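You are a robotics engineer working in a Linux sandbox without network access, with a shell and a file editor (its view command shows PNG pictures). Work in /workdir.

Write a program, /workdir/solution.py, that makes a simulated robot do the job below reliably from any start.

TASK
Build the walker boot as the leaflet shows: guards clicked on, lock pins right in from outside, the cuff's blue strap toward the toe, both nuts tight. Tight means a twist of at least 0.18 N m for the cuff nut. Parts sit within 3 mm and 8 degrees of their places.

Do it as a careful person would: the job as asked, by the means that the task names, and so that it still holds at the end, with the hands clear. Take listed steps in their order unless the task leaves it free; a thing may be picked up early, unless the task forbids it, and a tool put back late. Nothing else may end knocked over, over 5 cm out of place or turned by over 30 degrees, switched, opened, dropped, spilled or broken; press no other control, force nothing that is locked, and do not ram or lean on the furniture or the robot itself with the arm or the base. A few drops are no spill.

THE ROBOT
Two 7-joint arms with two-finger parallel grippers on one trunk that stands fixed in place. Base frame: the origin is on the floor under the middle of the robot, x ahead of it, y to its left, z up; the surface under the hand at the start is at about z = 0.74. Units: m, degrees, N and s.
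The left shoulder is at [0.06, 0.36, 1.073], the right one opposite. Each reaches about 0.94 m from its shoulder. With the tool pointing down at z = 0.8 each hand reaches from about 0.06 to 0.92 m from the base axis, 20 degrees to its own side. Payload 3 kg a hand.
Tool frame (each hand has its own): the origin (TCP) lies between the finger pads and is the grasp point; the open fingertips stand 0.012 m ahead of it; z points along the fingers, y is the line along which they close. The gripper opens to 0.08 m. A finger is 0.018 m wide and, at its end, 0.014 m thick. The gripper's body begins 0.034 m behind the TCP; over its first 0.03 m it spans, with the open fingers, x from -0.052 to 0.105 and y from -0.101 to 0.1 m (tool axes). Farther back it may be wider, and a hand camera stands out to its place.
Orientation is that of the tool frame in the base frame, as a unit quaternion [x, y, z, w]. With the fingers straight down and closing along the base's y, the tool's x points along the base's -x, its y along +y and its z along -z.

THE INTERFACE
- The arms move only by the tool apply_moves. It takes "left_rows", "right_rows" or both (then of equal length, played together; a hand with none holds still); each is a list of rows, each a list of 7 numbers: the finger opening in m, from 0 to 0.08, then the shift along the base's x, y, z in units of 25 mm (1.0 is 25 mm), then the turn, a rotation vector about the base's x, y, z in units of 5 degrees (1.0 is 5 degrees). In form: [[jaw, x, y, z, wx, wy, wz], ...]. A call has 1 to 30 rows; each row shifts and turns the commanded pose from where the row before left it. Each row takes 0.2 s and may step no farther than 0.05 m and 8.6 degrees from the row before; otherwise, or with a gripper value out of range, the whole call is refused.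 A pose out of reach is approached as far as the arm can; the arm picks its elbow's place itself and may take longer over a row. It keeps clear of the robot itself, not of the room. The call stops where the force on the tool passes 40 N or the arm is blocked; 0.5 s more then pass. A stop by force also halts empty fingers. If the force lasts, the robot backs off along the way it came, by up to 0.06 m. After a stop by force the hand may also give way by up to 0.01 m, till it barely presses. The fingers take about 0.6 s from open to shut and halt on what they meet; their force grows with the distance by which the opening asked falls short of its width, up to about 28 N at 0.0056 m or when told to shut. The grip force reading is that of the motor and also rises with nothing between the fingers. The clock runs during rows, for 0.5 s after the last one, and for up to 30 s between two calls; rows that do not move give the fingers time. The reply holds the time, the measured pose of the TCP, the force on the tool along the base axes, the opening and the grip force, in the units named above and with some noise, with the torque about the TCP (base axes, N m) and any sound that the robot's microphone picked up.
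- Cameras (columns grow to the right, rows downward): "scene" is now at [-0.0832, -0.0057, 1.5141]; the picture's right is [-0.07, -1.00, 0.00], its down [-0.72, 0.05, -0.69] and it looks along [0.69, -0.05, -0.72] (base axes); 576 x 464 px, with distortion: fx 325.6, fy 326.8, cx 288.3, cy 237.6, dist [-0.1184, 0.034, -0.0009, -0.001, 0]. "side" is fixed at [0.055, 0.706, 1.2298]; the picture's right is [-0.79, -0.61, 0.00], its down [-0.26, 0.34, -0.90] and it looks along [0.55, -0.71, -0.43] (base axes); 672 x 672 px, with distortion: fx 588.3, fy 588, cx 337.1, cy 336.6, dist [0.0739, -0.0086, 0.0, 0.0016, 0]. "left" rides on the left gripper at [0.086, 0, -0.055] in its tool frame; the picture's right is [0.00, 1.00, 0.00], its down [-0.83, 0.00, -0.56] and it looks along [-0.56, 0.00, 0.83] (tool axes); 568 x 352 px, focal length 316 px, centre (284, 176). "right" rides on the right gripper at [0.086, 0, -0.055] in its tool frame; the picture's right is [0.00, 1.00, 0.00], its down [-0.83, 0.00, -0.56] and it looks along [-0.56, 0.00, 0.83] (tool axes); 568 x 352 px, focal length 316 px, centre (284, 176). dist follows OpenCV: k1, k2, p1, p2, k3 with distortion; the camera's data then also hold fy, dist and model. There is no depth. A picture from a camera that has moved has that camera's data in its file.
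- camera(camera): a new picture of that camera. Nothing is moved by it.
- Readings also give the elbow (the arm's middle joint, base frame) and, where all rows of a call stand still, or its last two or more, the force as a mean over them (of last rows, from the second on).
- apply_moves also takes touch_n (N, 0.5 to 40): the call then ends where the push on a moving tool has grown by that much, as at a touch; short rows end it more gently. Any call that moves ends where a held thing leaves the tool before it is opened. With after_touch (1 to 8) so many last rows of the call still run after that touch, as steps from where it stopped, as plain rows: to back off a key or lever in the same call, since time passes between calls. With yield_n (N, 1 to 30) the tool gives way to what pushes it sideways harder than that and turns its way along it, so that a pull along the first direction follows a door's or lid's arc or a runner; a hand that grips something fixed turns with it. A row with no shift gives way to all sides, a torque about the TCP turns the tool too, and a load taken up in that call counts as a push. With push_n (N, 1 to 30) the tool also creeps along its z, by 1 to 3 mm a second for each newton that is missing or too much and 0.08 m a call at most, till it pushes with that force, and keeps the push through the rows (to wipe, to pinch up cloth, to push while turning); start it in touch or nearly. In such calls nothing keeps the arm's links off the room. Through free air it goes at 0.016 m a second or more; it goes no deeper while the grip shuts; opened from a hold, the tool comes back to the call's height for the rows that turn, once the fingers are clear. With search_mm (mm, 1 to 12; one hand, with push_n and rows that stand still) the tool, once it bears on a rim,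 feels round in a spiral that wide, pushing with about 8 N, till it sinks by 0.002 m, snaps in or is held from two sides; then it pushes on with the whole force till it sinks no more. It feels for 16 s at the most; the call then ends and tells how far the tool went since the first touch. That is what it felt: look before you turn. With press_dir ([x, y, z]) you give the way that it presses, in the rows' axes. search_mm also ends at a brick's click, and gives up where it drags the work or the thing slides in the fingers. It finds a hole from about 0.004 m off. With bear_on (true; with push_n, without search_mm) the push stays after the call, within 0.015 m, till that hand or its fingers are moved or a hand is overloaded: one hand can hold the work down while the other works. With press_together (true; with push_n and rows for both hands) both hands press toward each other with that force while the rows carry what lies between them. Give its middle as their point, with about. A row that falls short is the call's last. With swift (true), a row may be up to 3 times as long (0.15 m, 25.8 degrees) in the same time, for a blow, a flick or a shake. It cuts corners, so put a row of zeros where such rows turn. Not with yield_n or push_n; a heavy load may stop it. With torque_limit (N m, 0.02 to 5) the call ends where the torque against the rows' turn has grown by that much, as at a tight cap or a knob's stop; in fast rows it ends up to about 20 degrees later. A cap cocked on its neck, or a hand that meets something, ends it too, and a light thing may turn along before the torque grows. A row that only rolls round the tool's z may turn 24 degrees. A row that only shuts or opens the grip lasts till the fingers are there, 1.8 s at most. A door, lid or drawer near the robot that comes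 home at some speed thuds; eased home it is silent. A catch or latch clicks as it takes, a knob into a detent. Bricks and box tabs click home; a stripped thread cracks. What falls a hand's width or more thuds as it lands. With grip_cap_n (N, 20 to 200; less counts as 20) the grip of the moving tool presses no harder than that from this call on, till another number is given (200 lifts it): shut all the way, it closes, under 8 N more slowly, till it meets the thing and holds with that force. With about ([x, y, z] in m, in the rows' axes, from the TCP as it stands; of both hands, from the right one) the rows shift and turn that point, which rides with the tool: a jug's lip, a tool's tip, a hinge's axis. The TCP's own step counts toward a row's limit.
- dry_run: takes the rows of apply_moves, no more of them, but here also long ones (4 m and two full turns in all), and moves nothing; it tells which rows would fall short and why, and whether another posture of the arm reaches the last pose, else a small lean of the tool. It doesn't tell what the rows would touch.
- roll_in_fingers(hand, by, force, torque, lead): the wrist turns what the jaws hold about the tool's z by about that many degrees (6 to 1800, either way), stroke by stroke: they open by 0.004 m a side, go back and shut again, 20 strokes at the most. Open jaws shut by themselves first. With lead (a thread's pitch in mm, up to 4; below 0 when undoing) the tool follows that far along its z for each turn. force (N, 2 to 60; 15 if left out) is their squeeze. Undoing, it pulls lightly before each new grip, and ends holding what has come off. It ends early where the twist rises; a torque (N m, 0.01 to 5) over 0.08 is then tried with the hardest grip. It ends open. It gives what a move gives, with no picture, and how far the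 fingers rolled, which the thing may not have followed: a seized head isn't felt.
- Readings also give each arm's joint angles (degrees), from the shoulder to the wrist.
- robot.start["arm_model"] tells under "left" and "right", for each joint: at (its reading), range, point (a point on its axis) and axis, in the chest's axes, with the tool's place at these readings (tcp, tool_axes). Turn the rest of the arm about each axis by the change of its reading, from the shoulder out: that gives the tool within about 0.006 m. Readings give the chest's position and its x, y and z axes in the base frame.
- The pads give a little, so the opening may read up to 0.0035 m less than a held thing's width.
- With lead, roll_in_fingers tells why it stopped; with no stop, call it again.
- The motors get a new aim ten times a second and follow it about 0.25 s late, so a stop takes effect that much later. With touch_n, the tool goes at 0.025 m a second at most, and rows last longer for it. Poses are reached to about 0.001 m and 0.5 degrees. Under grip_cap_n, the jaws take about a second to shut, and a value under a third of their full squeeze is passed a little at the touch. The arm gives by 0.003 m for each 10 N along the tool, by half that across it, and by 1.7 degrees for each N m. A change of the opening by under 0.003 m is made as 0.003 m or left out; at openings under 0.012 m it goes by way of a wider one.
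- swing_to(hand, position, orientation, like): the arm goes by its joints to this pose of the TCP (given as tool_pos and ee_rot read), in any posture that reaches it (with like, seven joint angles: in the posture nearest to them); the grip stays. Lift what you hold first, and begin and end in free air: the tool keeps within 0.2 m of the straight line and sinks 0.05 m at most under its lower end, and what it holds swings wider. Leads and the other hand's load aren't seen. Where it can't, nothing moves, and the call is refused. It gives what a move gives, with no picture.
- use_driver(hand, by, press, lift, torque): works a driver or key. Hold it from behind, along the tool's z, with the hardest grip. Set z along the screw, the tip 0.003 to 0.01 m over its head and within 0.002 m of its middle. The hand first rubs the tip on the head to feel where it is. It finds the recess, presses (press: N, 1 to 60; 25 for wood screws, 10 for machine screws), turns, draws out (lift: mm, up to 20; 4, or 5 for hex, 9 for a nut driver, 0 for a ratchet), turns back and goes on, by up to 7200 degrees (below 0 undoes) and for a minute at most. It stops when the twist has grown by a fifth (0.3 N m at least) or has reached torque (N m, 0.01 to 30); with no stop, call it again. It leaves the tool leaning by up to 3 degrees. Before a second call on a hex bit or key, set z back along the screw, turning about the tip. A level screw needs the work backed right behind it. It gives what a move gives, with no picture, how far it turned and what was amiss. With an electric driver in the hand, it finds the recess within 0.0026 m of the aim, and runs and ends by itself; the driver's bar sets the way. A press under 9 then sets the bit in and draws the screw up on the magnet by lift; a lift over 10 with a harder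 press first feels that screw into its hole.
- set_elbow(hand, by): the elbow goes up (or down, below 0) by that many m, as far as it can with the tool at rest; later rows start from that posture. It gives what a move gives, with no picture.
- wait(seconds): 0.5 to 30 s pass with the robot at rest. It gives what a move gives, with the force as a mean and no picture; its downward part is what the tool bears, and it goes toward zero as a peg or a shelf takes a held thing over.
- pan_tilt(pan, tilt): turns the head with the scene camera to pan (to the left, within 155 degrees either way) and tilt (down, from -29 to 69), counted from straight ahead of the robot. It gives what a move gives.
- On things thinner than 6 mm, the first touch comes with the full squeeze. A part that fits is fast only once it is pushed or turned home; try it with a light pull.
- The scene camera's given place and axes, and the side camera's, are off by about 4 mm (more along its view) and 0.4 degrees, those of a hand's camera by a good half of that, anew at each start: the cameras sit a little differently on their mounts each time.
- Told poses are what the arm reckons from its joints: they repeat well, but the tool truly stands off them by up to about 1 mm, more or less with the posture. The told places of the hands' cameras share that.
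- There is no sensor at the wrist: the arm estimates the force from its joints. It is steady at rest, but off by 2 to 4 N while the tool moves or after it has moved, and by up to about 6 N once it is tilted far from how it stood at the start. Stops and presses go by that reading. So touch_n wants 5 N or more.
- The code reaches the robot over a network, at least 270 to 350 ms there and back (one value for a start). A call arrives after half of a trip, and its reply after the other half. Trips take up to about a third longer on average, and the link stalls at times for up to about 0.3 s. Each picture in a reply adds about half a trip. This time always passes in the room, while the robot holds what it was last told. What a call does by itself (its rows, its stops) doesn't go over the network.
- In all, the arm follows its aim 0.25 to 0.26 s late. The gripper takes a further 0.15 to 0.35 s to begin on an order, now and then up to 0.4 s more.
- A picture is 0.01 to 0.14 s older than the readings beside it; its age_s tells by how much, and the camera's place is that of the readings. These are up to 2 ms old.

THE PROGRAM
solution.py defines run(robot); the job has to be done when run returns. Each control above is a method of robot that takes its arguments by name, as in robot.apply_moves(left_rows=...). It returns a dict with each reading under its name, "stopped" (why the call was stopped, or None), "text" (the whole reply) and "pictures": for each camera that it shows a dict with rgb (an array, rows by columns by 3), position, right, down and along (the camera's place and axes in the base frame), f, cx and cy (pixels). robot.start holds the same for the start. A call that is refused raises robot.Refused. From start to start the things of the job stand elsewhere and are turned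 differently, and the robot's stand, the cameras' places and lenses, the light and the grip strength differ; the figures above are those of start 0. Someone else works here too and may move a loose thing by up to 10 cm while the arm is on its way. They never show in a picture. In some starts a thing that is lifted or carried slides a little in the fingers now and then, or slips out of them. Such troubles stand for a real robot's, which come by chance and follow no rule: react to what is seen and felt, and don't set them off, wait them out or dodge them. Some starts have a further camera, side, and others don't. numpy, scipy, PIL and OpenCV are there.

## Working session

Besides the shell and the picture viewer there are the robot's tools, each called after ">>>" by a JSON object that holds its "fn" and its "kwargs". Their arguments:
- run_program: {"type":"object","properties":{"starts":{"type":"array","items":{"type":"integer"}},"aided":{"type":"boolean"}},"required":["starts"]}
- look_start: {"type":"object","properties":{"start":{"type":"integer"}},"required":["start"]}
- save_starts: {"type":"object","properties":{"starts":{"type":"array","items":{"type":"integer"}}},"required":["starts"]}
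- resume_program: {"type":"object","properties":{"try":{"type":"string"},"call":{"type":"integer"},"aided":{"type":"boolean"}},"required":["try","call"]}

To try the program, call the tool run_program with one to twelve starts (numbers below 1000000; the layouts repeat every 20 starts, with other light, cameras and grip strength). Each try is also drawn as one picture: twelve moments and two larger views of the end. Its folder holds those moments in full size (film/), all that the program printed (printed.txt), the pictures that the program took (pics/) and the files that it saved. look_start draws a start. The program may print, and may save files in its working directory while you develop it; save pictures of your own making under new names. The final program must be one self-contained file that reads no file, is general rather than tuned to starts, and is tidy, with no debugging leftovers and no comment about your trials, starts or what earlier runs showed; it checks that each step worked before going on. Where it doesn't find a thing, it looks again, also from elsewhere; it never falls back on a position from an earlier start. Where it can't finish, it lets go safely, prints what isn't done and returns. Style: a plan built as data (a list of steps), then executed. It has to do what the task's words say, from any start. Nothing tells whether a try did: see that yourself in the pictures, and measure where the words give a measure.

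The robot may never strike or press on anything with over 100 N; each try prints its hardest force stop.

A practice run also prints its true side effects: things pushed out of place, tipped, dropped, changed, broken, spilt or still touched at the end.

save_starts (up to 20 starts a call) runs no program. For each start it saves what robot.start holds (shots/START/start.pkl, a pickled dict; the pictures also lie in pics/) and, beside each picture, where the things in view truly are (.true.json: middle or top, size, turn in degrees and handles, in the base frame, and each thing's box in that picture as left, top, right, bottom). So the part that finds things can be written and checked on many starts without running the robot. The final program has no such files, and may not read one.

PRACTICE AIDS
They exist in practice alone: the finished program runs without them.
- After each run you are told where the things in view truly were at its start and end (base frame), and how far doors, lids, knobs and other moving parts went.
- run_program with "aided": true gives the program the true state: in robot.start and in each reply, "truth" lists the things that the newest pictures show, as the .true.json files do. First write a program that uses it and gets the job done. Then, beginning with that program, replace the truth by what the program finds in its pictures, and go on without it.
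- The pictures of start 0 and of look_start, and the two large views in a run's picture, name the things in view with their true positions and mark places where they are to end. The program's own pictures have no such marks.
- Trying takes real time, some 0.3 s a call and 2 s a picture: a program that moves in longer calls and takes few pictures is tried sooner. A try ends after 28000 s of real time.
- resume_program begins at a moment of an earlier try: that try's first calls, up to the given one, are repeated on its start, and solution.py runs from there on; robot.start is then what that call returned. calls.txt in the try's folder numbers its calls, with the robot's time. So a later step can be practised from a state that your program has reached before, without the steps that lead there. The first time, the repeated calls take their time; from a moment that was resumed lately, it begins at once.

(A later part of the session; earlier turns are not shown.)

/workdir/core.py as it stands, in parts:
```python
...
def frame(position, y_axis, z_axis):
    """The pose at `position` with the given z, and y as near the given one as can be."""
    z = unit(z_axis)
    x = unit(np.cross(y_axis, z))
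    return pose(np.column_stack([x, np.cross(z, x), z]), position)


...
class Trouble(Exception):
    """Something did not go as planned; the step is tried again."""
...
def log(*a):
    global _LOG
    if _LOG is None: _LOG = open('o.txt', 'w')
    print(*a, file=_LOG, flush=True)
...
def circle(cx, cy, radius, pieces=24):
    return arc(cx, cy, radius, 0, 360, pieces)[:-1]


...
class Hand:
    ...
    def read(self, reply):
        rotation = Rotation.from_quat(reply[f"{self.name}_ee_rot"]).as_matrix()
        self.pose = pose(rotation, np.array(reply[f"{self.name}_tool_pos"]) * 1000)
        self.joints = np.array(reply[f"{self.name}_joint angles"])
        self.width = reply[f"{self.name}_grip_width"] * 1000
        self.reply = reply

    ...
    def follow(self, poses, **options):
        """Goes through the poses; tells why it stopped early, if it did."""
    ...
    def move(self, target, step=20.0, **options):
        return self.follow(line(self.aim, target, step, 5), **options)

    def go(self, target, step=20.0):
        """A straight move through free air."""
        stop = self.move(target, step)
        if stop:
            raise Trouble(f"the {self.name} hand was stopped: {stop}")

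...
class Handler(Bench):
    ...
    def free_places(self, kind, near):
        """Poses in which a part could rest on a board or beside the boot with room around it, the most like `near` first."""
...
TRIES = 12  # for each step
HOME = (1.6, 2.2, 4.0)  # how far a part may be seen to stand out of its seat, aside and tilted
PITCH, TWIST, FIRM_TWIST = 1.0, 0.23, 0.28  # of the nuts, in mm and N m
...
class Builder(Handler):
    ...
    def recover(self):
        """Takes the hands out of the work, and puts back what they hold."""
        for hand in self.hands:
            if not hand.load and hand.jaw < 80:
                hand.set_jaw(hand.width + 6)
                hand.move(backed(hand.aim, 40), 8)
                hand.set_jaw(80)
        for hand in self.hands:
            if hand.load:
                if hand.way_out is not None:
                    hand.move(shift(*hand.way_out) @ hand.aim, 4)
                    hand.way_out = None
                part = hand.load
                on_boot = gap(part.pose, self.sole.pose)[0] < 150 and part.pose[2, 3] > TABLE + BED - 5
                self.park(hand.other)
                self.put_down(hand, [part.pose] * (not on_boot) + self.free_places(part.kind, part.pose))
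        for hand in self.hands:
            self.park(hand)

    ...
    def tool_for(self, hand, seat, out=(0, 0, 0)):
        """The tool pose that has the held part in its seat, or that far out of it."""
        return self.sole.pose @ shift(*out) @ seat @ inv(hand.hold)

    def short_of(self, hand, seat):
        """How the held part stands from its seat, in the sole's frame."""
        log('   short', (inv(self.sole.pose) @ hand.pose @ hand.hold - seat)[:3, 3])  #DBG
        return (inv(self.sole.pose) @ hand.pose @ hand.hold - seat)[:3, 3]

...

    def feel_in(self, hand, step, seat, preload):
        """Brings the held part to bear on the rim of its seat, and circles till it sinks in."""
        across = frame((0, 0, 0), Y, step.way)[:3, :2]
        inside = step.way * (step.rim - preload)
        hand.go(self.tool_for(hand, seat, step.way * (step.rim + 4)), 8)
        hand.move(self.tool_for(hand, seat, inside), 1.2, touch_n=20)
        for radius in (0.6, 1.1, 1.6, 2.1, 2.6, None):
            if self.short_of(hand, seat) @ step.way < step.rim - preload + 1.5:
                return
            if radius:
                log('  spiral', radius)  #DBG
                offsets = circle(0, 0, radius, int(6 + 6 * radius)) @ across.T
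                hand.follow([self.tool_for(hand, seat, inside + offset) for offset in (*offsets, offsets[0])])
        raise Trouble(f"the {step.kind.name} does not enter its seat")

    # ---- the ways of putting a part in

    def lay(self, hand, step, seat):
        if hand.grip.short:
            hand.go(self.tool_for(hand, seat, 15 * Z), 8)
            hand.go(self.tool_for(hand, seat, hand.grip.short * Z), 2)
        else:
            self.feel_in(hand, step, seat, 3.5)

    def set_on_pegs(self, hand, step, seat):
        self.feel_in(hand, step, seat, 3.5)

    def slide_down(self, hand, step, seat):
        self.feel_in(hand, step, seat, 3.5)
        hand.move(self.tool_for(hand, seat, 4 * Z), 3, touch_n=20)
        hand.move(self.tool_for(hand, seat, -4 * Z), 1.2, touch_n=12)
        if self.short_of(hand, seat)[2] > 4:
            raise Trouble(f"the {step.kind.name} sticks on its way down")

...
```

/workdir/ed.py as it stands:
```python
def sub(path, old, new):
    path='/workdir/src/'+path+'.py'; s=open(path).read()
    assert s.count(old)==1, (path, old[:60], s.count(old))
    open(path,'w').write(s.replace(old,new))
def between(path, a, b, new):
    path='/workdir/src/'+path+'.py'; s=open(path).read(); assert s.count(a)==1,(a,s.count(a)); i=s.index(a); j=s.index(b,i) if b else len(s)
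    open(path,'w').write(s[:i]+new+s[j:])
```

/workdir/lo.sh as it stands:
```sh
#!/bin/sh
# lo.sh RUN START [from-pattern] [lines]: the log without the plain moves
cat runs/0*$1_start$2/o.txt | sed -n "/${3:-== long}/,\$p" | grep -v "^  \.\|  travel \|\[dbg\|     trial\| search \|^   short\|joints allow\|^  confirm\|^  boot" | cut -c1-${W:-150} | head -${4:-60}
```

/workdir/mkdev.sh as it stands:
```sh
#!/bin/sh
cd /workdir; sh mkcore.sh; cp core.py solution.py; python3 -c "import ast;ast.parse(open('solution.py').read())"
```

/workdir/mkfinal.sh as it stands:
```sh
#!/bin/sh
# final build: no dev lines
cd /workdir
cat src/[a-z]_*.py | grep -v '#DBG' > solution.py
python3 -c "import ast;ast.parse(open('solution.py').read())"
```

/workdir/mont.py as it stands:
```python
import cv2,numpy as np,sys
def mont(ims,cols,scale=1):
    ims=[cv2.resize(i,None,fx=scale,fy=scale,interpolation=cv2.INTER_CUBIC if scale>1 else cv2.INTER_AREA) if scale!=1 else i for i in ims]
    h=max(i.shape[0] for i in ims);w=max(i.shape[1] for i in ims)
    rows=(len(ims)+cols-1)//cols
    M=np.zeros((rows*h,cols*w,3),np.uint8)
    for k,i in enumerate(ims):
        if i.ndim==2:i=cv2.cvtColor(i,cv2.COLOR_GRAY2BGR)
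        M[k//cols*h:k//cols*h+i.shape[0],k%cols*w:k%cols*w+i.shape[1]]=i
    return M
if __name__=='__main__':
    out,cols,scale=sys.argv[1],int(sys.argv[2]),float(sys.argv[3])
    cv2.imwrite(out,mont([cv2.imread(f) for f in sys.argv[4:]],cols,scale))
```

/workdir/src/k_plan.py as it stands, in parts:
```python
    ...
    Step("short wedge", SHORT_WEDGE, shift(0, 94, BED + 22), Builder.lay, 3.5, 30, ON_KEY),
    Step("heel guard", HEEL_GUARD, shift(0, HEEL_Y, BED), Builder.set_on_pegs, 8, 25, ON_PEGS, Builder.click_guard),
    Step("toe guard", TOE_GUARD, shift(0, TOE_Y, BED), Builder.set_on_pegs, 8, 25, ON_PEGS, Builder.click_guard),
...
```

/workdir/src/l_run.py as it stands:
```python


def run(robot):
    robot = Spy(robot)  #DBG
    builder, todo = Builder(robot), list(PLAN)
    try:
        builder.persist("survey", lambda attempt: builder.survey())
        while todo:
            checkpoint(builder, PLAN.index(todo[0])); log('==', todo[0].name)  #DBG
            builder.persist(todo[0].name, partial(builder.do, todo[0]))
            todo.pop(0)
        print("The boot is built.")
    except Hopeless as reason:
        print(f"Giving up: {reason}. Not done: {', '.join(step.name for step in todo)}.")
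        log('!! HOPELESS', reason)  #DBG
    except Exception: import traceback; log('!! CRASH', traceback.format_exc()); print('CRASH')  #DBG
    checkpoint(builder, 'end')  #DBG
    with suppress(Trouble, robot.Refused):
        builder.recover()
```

```bash
cd /workdir && sed -n '/== left upright/,/== left lock/p' runs/038_start51/o.txt | grep -v "travel\|swing\|trial\|confirm" | awk '/boot \[/{p=1} p{print} /TROUBLE/{p=0}' | cut -c1-150 | head -110; grep "mount" runs/038_start51/o.txt
```

```text
  boot [0.89, 0.91] [58, 414] [0.11 0.14 0.03]
  measure held [0.86, 0.63] [186, 358] [ 0.29 -0.2   0.44  0.65 -0.62  0.28]
   [dbg 51 measure]
   [dbg 52 measure]
  .674 left apply [2]  [528.9 -82.3 926.9] off [0.3 0.4 0.1] F [-0.3, 1.4, -0.1] w 32.2  
  .676 left apply [7] {'touch_n': 20} [529.  -82.8 921.7] off [ 0.4 -0.1  2.4] F [-0.7, 2.7, 5.4] w 32.2  
   short [ 0.64 -0.13 36.88]
  spiral 0.6
  .679 left apply [10]  [529.1 -83.2 921.6] off [0.7 0.1 2.3] F [-1.2, 4.1, 5.8] w 32.2  
   short [ 0.56  0.01 36.76]
  spiral 1.1
  .683 left apply [13]  [528.2 -83.5 921.7] off [-0.1  0.3  2.4] F [0.0, 3.6, 6.5] w 32.2  
   short [ 0.25  0.03 36.84]
  spiral 1.6
  .687 left apply [16]  [528.3 -83.5 921.6] off [0.2 0.7 2.3] F [0.0, 2.4, 5.3] w 32.2  
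   short [ 0.22  0.12 36.74]
  spiral 2.1
  .692 left apply [19]  [528.3 -84.1 921.6] off [0.3 0.6 2.3] F [-0.4, 3.8, 4.9] w 32.2  
   short [ 0.79  0.3  36.74]
  spiral 2.6
  .697 left apply [22]  [528.4 -84.2 921.2] off [0.6 1.  1.9] F [-2.0, 4.1, 6.1] w 31.8  
   short [ 0.86  0.43 36.34]
!! TROUBLE the upright does not enter its seat
  boot [0.89, 0.91] [58, 413] [-0.04 -0.15 -0.06]
  measure held [0.93, 0.84] [186, 363] [-0.7  -0.24  1.42  0.39 -0.9  -0.02]
   [dbg 54 measure]
   [dbg 55 measure]
  .788 left apply [2]  [529.2 -81.6 926.7] off [ 0.3 -0.2 -0.2] F [0.1, 0.2, 0.3] w 31.8  
  .790 left apply [7] {'touch_n': 20} [528.5 -81.6 919.8] off [-0.4 -0.2  0.4] F [-0.5, 0.8, 0.3] w 31.8  
   short [ 0.36 -0.24 34.94]
  .793 left apply [11] {'touch_n': 20} [529.  -81.5 889.9] off [ 0.1 -0.1  1. ] F [0.5, 1.7, 4.4] w 31.8  
   795 left apply [7] {'touch_n': 12} [529.4 -81.4 889.8] off [0. 0. 0.] F [-0.7, 2.4, 1.2] w 31.8 TOUCH 6 
   short [0.32 0.14 4.96]
!! TROUBLE the upright sticks on its way down
  boot [0.89, 0.9] [58, 415] [ 0.38  0.42 -0.08]
  measure held [0.93, 0.71] [186, 359] [-0.05 -0.19  0.78  0.74 -0.52  0.36]
   [dbg 57 measure]
   [dbg 58 measure]
  .891 left apply [2]  [528.6 -81.7 926.6] off [-0.6  0.1 -0.3] F [0.8, 2.3, -0.6] w 32.2  
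  .893 left apply [7] {'touch_n': 20} [528.9 -82.1 921.9] off [-0.3 -0.3  2.5] F [-0.3, 0.7, 4.4] w 32.2  
   short [ 1.01 -0.51 37.06]
  spiral 0.6
  .896 left apply [10]  [528.9 -82.3 921.9] off [-0.1  0.   2.5] F [1.4, 0.7, 6.0] w 32.2  
   short [ 0.8  -0.27 37.04]
  spiral 1.1
  .900 left apply [13]  [529.4 -82.3 921.7] off [0.6 0.5 2.3] F [0.7, 2.5, 6.5] w 31.8  
   short [ 0.48  0.33 36.84]
  spiral 1.6
  .904 left apply [16]  [529.1 -82.8 921.7] off [0.4 0.5 2.3] F [-1.0, 3.5, 5.3] w 31.8  
   short [ 0.49 -0.05 36.82]
  spiral 2.1
  .908 left apply [19]  [528.6 -82.8 921.5] off [0.1 1.  2.1] F [0.6, 2.4, 4.1] w 31.8  
   short [ 0.69 -0.82 36.62]
  spiral 2.6
  .914 left apply [22]  [528.8 -84.  921.4] off [0.4 0.2 2. ] F [0.4, 3.6, 4.6] w 31.8  
   short [ 1.75 -0.1  36.52]
!! TROUBLE the upright does not enter its seat
  boot [0.89, 0.91] [58, 415] [-0.18 -0.6   0.02]
  measure held [0.92, 0.78] [186, 360] [-0.15 -0.17  1.14  0.72 -0.59  0.44]
   [dbg 60 measure]
   [dbg 61 measure]
  .1005 left apply [2]  [529.  -82.1 927.4] off [-0.1 -0.3  0.3] F [0.7, 1.1, 0.1] w 31.8  
  .1008 left apply [7] {'touch_n': 20} [529.1 -81.7 921.9] off [0.  0.1 2.3] F [0.5, 2.0, 5.6] w 31.8  
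   short [ 0.56  0.21 36.85]
  spiral 0.6
  .1011 left apply [10]  [529.4 -82.2 921.8] off [0.5 0.2 2.2] F [-0.9, 1.8, 4.3] w 31.8  
   short [ 0.47  0.35 36.74]
  spiral 1.1
  .1014 left apply [13]  [529.1 -82.6 921.7] off [0.4 0.3 2.1] F [0.4, 3.4, 3.1] w 31.8  
   short [ 0.51  0.11 36.62]
  spiral 1.6
  .1018 left apply [16]  [528.9 -82.4 921.6] off [0.3 0.9 2. ] F [-0.8, 3.6, 3.9] w 31.8  
   short [ 0.08 -0.19 36.51]
  spiral 2.1
  .1023 left apply [19]  [527.8 -84.  919.7] off [-0.6 -0.2  0.1] F [1.6, 3.4, -0.3] w 31.8  
   short [ 1.74 -0.5  34.6 ]
  .1026 left apply [11] {'touch_n': 20} [529.2 -82.1 888.6] off [ 0.2 -0.3 -0.5] F [-1.9, 1.1, 0.7] w 31.8  
  .1028 left apply [7] {'touch_n': 12} [529.2 -82.1 884.7] off [ 0.2 -0.3  3.6] F [-0.7, 3.4, 7.9] w 31.8  
   short [ 0.39 -0.1  -0.37]
  .1031 left apply [4]  [529.2 -82.1 884.8] off [ 0.2 -0.3  3.7] F [1.4, 2.3, 1.3] w 41.8  
  .1033 left apply [3]  [532.5 -70.9 890.6] off [ 0.2  0.  -0.2] F [-0.2, 2.3, 0.0] w 41.8  
  .1034 left apply [2]  [539.4 -49.  911. ] off [0.6 0.1 0.7] F [0.6, 0.9, -0.8] w 41.8  
  .1035 left apply [3]  [547.6 -20.1 936.5] off [ 0.  -0.1  0.1] F [0.2, -0.3, -0.4] w 79.9  
  boot [0.85, 0.93] [158, 397] [-0.41 -0.79  0.01]
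  inspect upright off [0.13 0.47 0.62] share [0.78, 0.78, 0.58, 0.78] [(253, 186), (316, 260)] colour 0.97
   [dbg 62 inspect]
   [dbg 63 inspect]
## checkpoint 8 call 466 sim 1035 real 1703 in calls 1623
== left lock pin
mount left [-2.17  0.81  1.2   0.01 -0.04  0.18] [0.8, 0.81, 0.78, 0.86, 0.85, 0.87, 0.81, 0.58, 0.81]
mount right [-1.02 -2.35 -0.24 -0.14  0.31 -0.1 ] [0.9, 0.91, 0.91, 0.92, 0.9, 0.9, 0.91, 0.85, 0.91]
```

```bash
cd /workdir && python3 mont.py v/a.png 2 0.8 runs/038_start51/dbg/057.jpg runs/038_start51/dbg/058.jpg; for s in 45 46 47 48 49 50 51 52 53; do echo "-- $s"; sed -n '/== right upright/,/== left lock/p' runs/038_start$s/o.txt | grep "choose\|measure held\|spiral" | sed 's/cost.*//; s/twin.*//; s/measure held//; s/choose upright://' | tr -s ' ' | tr '\n' ' ' | cut -c1-260; echo; done
```

```text
-- 45
 left grip 8   [0.95, 0.66] [196, 359] [ 0.52 -0.19 0.33 0.18 -0.28 -0.04]  left grip 8   [0.95, 0.68] [196, 359] [ 0.47 -0.15 0.22 0.2 -0.73 -0.61]  spiral 0.6 

-- 46
 left grip 8   [0.96, 0.83] [198, 357] [ 0.07 -0.09 -1.31 0.32 -0.96 -0.09]  left grip 8   [0.96, 0.82] [196, 359] [ 0.74 -0.14 -0.73 0.02 -0.78 -0.02] 

-- 47
 left grip 8   [0.94, 0.77] [188, 358] [-0.21 -0.34 -0.04 -0.28 -0.15 -0.01]  left grip 8   [0.93, 0.8] [186, 357] [ 0.58 -0.34 0.15 0.23 -0.17 -0.03] 

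-- 48
 left grip 8   [0.94, 0.83] [192, 357] [ 0.88 0.12 -0.53 0.12 -0.34 0.04]  left grip 8   [0.93, 0.85] [194, 356] [ 0.47 0.07 -0.4 0.37 -0.49 0.19] 

-- 49
 left grip 8   [0.95, 0.85] [186, 358] [-0.06 0.46 -0.49 0.44 -0.72 0.26]  left grip 8   [0.95, 0.84] [184, 361] [-0.59 0.42 0.17 0.43 -0.53 0.28] 

-- 50
 left grip 8   [0.93, 0.86] [188, 359] [ 0.37 0.13 0.24 0.52 -0.74 0.26]  left grip 8   [0.9, 0.85] [187, 362] [-0.68 0.1 0.4 0.67 -0.49 0.4 ]  spiral 0.6  spiral 1.1  spiral 1.6  spiral 2.1 

-- 51
 left grip 8   [0.92, 0.8] [186, 361] [-0.08 -0.22 1.54 0.29 -0.36 0.1 ]  left grip 8   [0.86, 0.63] [186, 358] [ 0.29 -0.2 0.44 0.65 -0.62 0.28]  spiral 0.6  spiral 1.1  spiral 1.6  spiral 2.1  spiral 2.6  left grip 8   [0.93, 0.84] [186, 363] [-0.7 -0.24 1.4

-- 52
 right grip 4   right grip 6   right grip 6   right grip 6   right grip 6   right grip 6   right grip 6   right grip 8   right grip 6   [0.94, 0.75] [179, 362] [-0.39 -0.05 -0.21 0.56 -0.54 0.19]  left grip 8   [0.95, 0.81] [188, 358] [ 0.31 0.31 -0.11 0.52 -1

-- 53
 left grip 8   [0.93, 0.82] [196, 358] [ 0.14 -0.06 -0.12 0.33 -0.15 0.21]  left grip 8   [0.94, 0.79] [196, 366] [ 0.19 -0. 0.62 0.29 -0.36 0.47]  spiral 0.6 
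```

View /workdir/v/a.png

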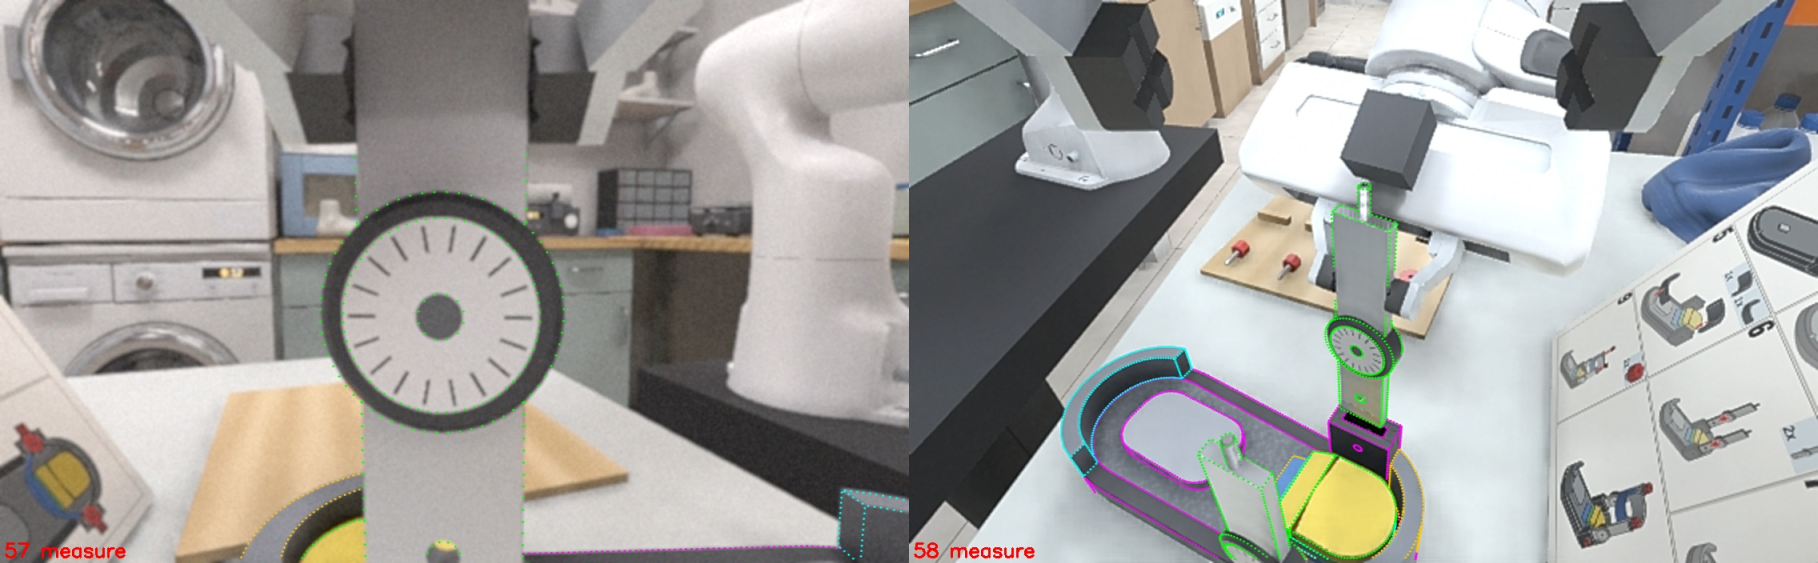

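```bash
cd /workdir && for s in 47 48; do W=170 sh lo.sh 38 $s "== left lock" 40 | sed '/== right lock/,$d' | grep -v "apply\|poise"; done; echo; for s in 45 46 47 48 49 50 51 52 53; do echo "$s: $(awk '/inspect .* off/{l=$0} /## checkpoint/{if(l)print l; l=""}' runs/038_start$s/o.txt | sed 's/.*off \[//; s/\].*//' | awk '{printf "%.1f/%.1f/%.1f ",$1,$2,$3}')"; done
```

```text
== left lock pin
  choose lock pin: right grip 4 twin [30.  0.  0.] cost 1.75 q [ 55.  37.   4.  95. -16.  70. -22.] [ 35.  40.  -2.  99. -47.  56.   2.]
  measure held [0.85, 0.0] [138, 0] [-0.08  0.17 -0.12 -0.01  0.06  0.09]
  measure held [0.8, 0.0] [46, 0] [ 0.13  0.02 -0.08  0.02 -0.07  0.01]
  inspect lock pin off [8.77 1.16 1.77] share [0.42, 0.67, 0.67, 0.66] [(0, 0), (112, 78)] colour 0.99
  span [array([-97.29,  81.49,  53.71]), array([80.6 , 81.23, 54.88])]
  inspect lock pin off [5.58 0.88 2.09] share [0.41, 0.61, 0.61, 0.61] [(117, 74), (0, 0)] colour 1.00
  inspect lock pin off [0.64 0.46 4.7 ] share [0.57, 0.7, 0.67, 0.71] [(84, 66), (22, 13)] colour 0.74
!! TROUBLE the lock pin does not sit right
  inspect lock pin off [1.7  0.14 4.93] share [0.11, 0.0, 0.25, 0.33] [(0, 0), (10, 5)] colour 0.00
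  inspect lock pin off [0.82 0.68 2.43] share [0.67, 0.68, 0.69, 0.7] [(84, 63), (23, 14)] colour 0.74
  span [array([-96.93,  81.77,  53.63]), array([80.34, 81.92, 55.89])]
  inspect lock pin off [5.44 0.79 1.8 ] share [0.44, 0.61, 0.61, 0.61] [(117, 74), (0, 0)] colour 1.00
  inspect lock pin off [0.81 0.71 3.35] share [0.68, 0.7, 0.71, 0.69] [(84, 65), (22, 13)] colour 0.73
## checkpoint 9 call 415 sim 842 real 1241 in calls 1177
== left lock pin
  choose lock pin: right grip 4 twin [30.  0.  0.] cost 2.31 q [ 58.  46.   4.  80. -14.  78. -21.] [ 39.  42.  -1.  95. -41.  63.   7.]
  measure held [0.89, 0.0] [121, 0] [ 1.17 -0.12 -0.49  0.07 -0.44 -0.13]
  measure held [0.85, 0.0] [57, 0] [ 0.26 -0.03 -0.11 -0.02  0.22 -0.01]
  inspect lock pin off [8.73 1.12 1.36] share [0.42, 0.67, 0.67, 0.68] [(0, 0), (112, 78)] colour 0.98
  span [array([-97.76,  78.86,  54.09]), array([79.04, 82.48, 56.37])]
  inspect lock pin off [6.59 0.88 1.69] share [0.33, 0.62, 0.63, 0.64] [(108, 71), (0, 0)] colour 1.00
  inspect lock pin off [0.74 0.35 4.49] share [0.68, 0.64, 0.65, 0.71] [(78, 59), (34, 24)] colour 0.73
!! TROUBLE the lock pin does not sit right
  inspect lock pin off [8. 0. 0.] share [0.0, 0.0, 0.0, 0.0] [(0, 0), (0, 0)] colour 0.00
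  inspect lock pin off [0.72 0.34 5.1 ] share [0.67, 0.67, 0.65, 0.7] [(78, 59), (33, 22)] colour 0.72
  span [array([-97.8 ,  78.13,  54.18]), array([79.18, 82.42, 56.42])]
  inspect lock pin off [7.59 0.95 1.6 ] share [0.35, 0.4, 0.63, 0.62] [(105, 69), (0, 0)] colour 0.99
  inspect lock pin off [0.7  0.37 1.62] share [0.68, 0.63, 0.68, 0.67] [(77, 57), (33, 20)] colour 0.73
## checkpoint 9 call 421 sim 876 real 1313 in calls 1244

45: 0.7/0.2/0.5 0.7/0.4/0.3 0.6/0.8/0.6 0.6/0.5/1.7 0.0/0.2/0.9 0.4/1.0/0.1 0.0/0.2/0.1 -0.1/0.5/0.9 0.7/0.3/1.7 0.8/1.5/2.6 -0.2/1.2/0.2 1.1/1.1/2.0 -0.0/0.3/1.5 
46: 0.4/0.3/0.4 0.4/0.6/0.3 0.3/0.3/0.7 0.0/0.7/0.7 -0.0/0.5/0.3 -0.2/0.3/0.3 -0.2/0.4/0.2 -0.2/0.5/0.3 1.0/0.9/0.8 0.8/0.2/2.1 0.0/0.5/0.1 0.0/0.9/1.3 0.4/0.6/1.2 
47: 0.4/0.6/0.5 0.2/0.4/0.4 0.5/0.2/1.0 0.3/0.5/1.2 0.1/0.6/0.8 0.3/0.5/0.5 0.1/0.3/0.5 -0.1/0.5/0.6 0.8/0.7/3.4 0.7/0.4/1.5 -0.0/1.1/0.7 1.3/0.8/1.0 0.3/1.0/1.3 
48: 0.8/0.4/0.6 0.5/0.5/0.5 0.5/0.6/0.9 0.2/0.1/1.2 1.5/0.9/0.2 0.1/0.3/0.9 0.0/0.2/0.2 0.0/0.6/0.3 0.7/0.4/1.6 0.8/0.4/0.8 -0.1/0.6/0.3 0.8/1.2/1.4 1.0/0.6/1.3 
49: 0.5/0.1/1.0 0.6/0.7/0.4 0.3/0.4/0.6 0.3/0.7/1.2 0.1/0.7/0.5 0.5/0.7/0.2 0.3/0.2/0.7 -0.1/0.3/0.2 0.5/1.1/1.4 0.8/0.4/0.8 0.1/0.8/0.4 1.0/0.6/0.3 1.0/0.9/1.9 
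50: 0.5/0.2/1.1 0.7/0.3/0.8 0.3/0.4/1.1 0.5/0.7/1.5 0.1/0.5/0.3 0.2/0.2/0.3 0.3/0.2/1.1 0.3/0.6/0.5 0.6/0.6/1.1 0.7/0.5/1.0 -0.3/0.6/0.3 0.8/0.8/1.7 1.3/1.1/2.5 
51: 0.0/0.7/0.5 0.9/0.6/1.3 0.2/0.9/0.7 0.2/0.2/1.3 0.1/0.5/0.5 0.2/0.2/0.8 0.2/0.3/0.1 0.1/0.5/0.6 0.7/0.4/2.2 0.7/0.2/2.4 -0.1/0.6/0.3 0.9/1.0/1.9 -0.1/0.3/0.7 
52: 0.6/0.1/0.7 0.6/0.8/0.5 0.2/0.2/0.9 0.4/0.5/0.9 0.3/0.4/1.1 0.8/0.9/0.1 0.0/0.4/0.7 0.0/0.7/0.5 0.7/0.9/2.2 0.9/0.3/1.6 0.0/0.1/0.9 0.7/1.3/1.3 0.9/1.0/1.1 
53: 0.5/0.5/0.5 0.8/0.7/1.0 0.6/0.4/0.1 0.2/0.3/0.8 0.2/0.5/0.8 -0.3/0.3/0.2 0.3/0.3/0.9 0.0/0.4/0.8 0.7/0.4/1.4 0.7/0.2/1.8 0.1/0.2/0.4 0.7/0.6/2.0 1.4/1.4/2.4 
```

```bash
cd /workdir && python3 - <<'E'
from ed import *
sub('j_build','HOME = (1.6, 2.2, 4.0)','HOME = (1.6, 2.2, 6.0)')
between('j_build','    def feel_in(self','    # ---- the ways of putting','''    def feel_in(self, hand, step, seat, widest=3.0):
        """Brings the held part to bear on the rim of its seat, and goes round in widening circles till it sinks in."""
        across = frame((0, 0, 0), Y, step.way)[:3, :2]
        inside = step.way * (step.rim - 3.5)
        hand.go(self.tool_for(hand, seat, step.way * (step.rim + 4)), 8)
        hand.move(self.tool_for(hand, seat, inside), 1.2, touch_n=20)
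        radius = 0.6
        while self.short_of(hand, seat) @ step.way > step.rim - 2:
            if radius > widest:
                raise Trouble(f"the {step.kind.name} does not enter its seat")
            log('  spiral', radius)  #DBG
            offsets = circle(0, 0, radius, int(6 + 6 * radius)) @ across.T
            hand.follow([self.tool_for(hand, seat, inside + offset) for offset in (*offsets, offsets[0])])
            radius += 0.5

''')
sub('j_build','''        else:
            self.feel_in(hand, step, seat, 3.5)

    def set_on_pegs(self, hand, step, seat):
        self.feel_in(hand, step, seat, 3.5)

    def slide_down(self, hand, step, seat):
        self.feel_in(hand, step, seat, 3.5)
''','''        else:
            self.feel_in(hand, step, seat)

    def slide_down(self, hand, step, seat):
        self.feel_in(hand, step, seat, widest=4.5)
''')
sub('j_build','''        if self.short_of(hand, seat)[2] > 4:''','''        if self.short_of(hand, seat)[2] > step.rim / 4:''')
sub('j_build','''        self.feel_in(hand, step, seat, 3.5)
        hand.move(self.tool_for(hand, seat, Z)''','''        self.feel_in(hand, step, seat)
        hand.move(self.tool_for(hand, seat, Z)''')
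sub('j_build','''self.free_places(part.kind, part.pose))
        for hand''','''self.free_places(part.kind, part.pose))
                part.lost = True
        for hand''')
s=open('src/k_plan.py').read().replace('Builder.set_on_pegs','Builder.feel_in'); open('src/k_plan.py','w').write(s)
E
grep -n "set_on_pegs\|preload" src/*.py; sh mkdev.sh
```

```text
(no output)
```

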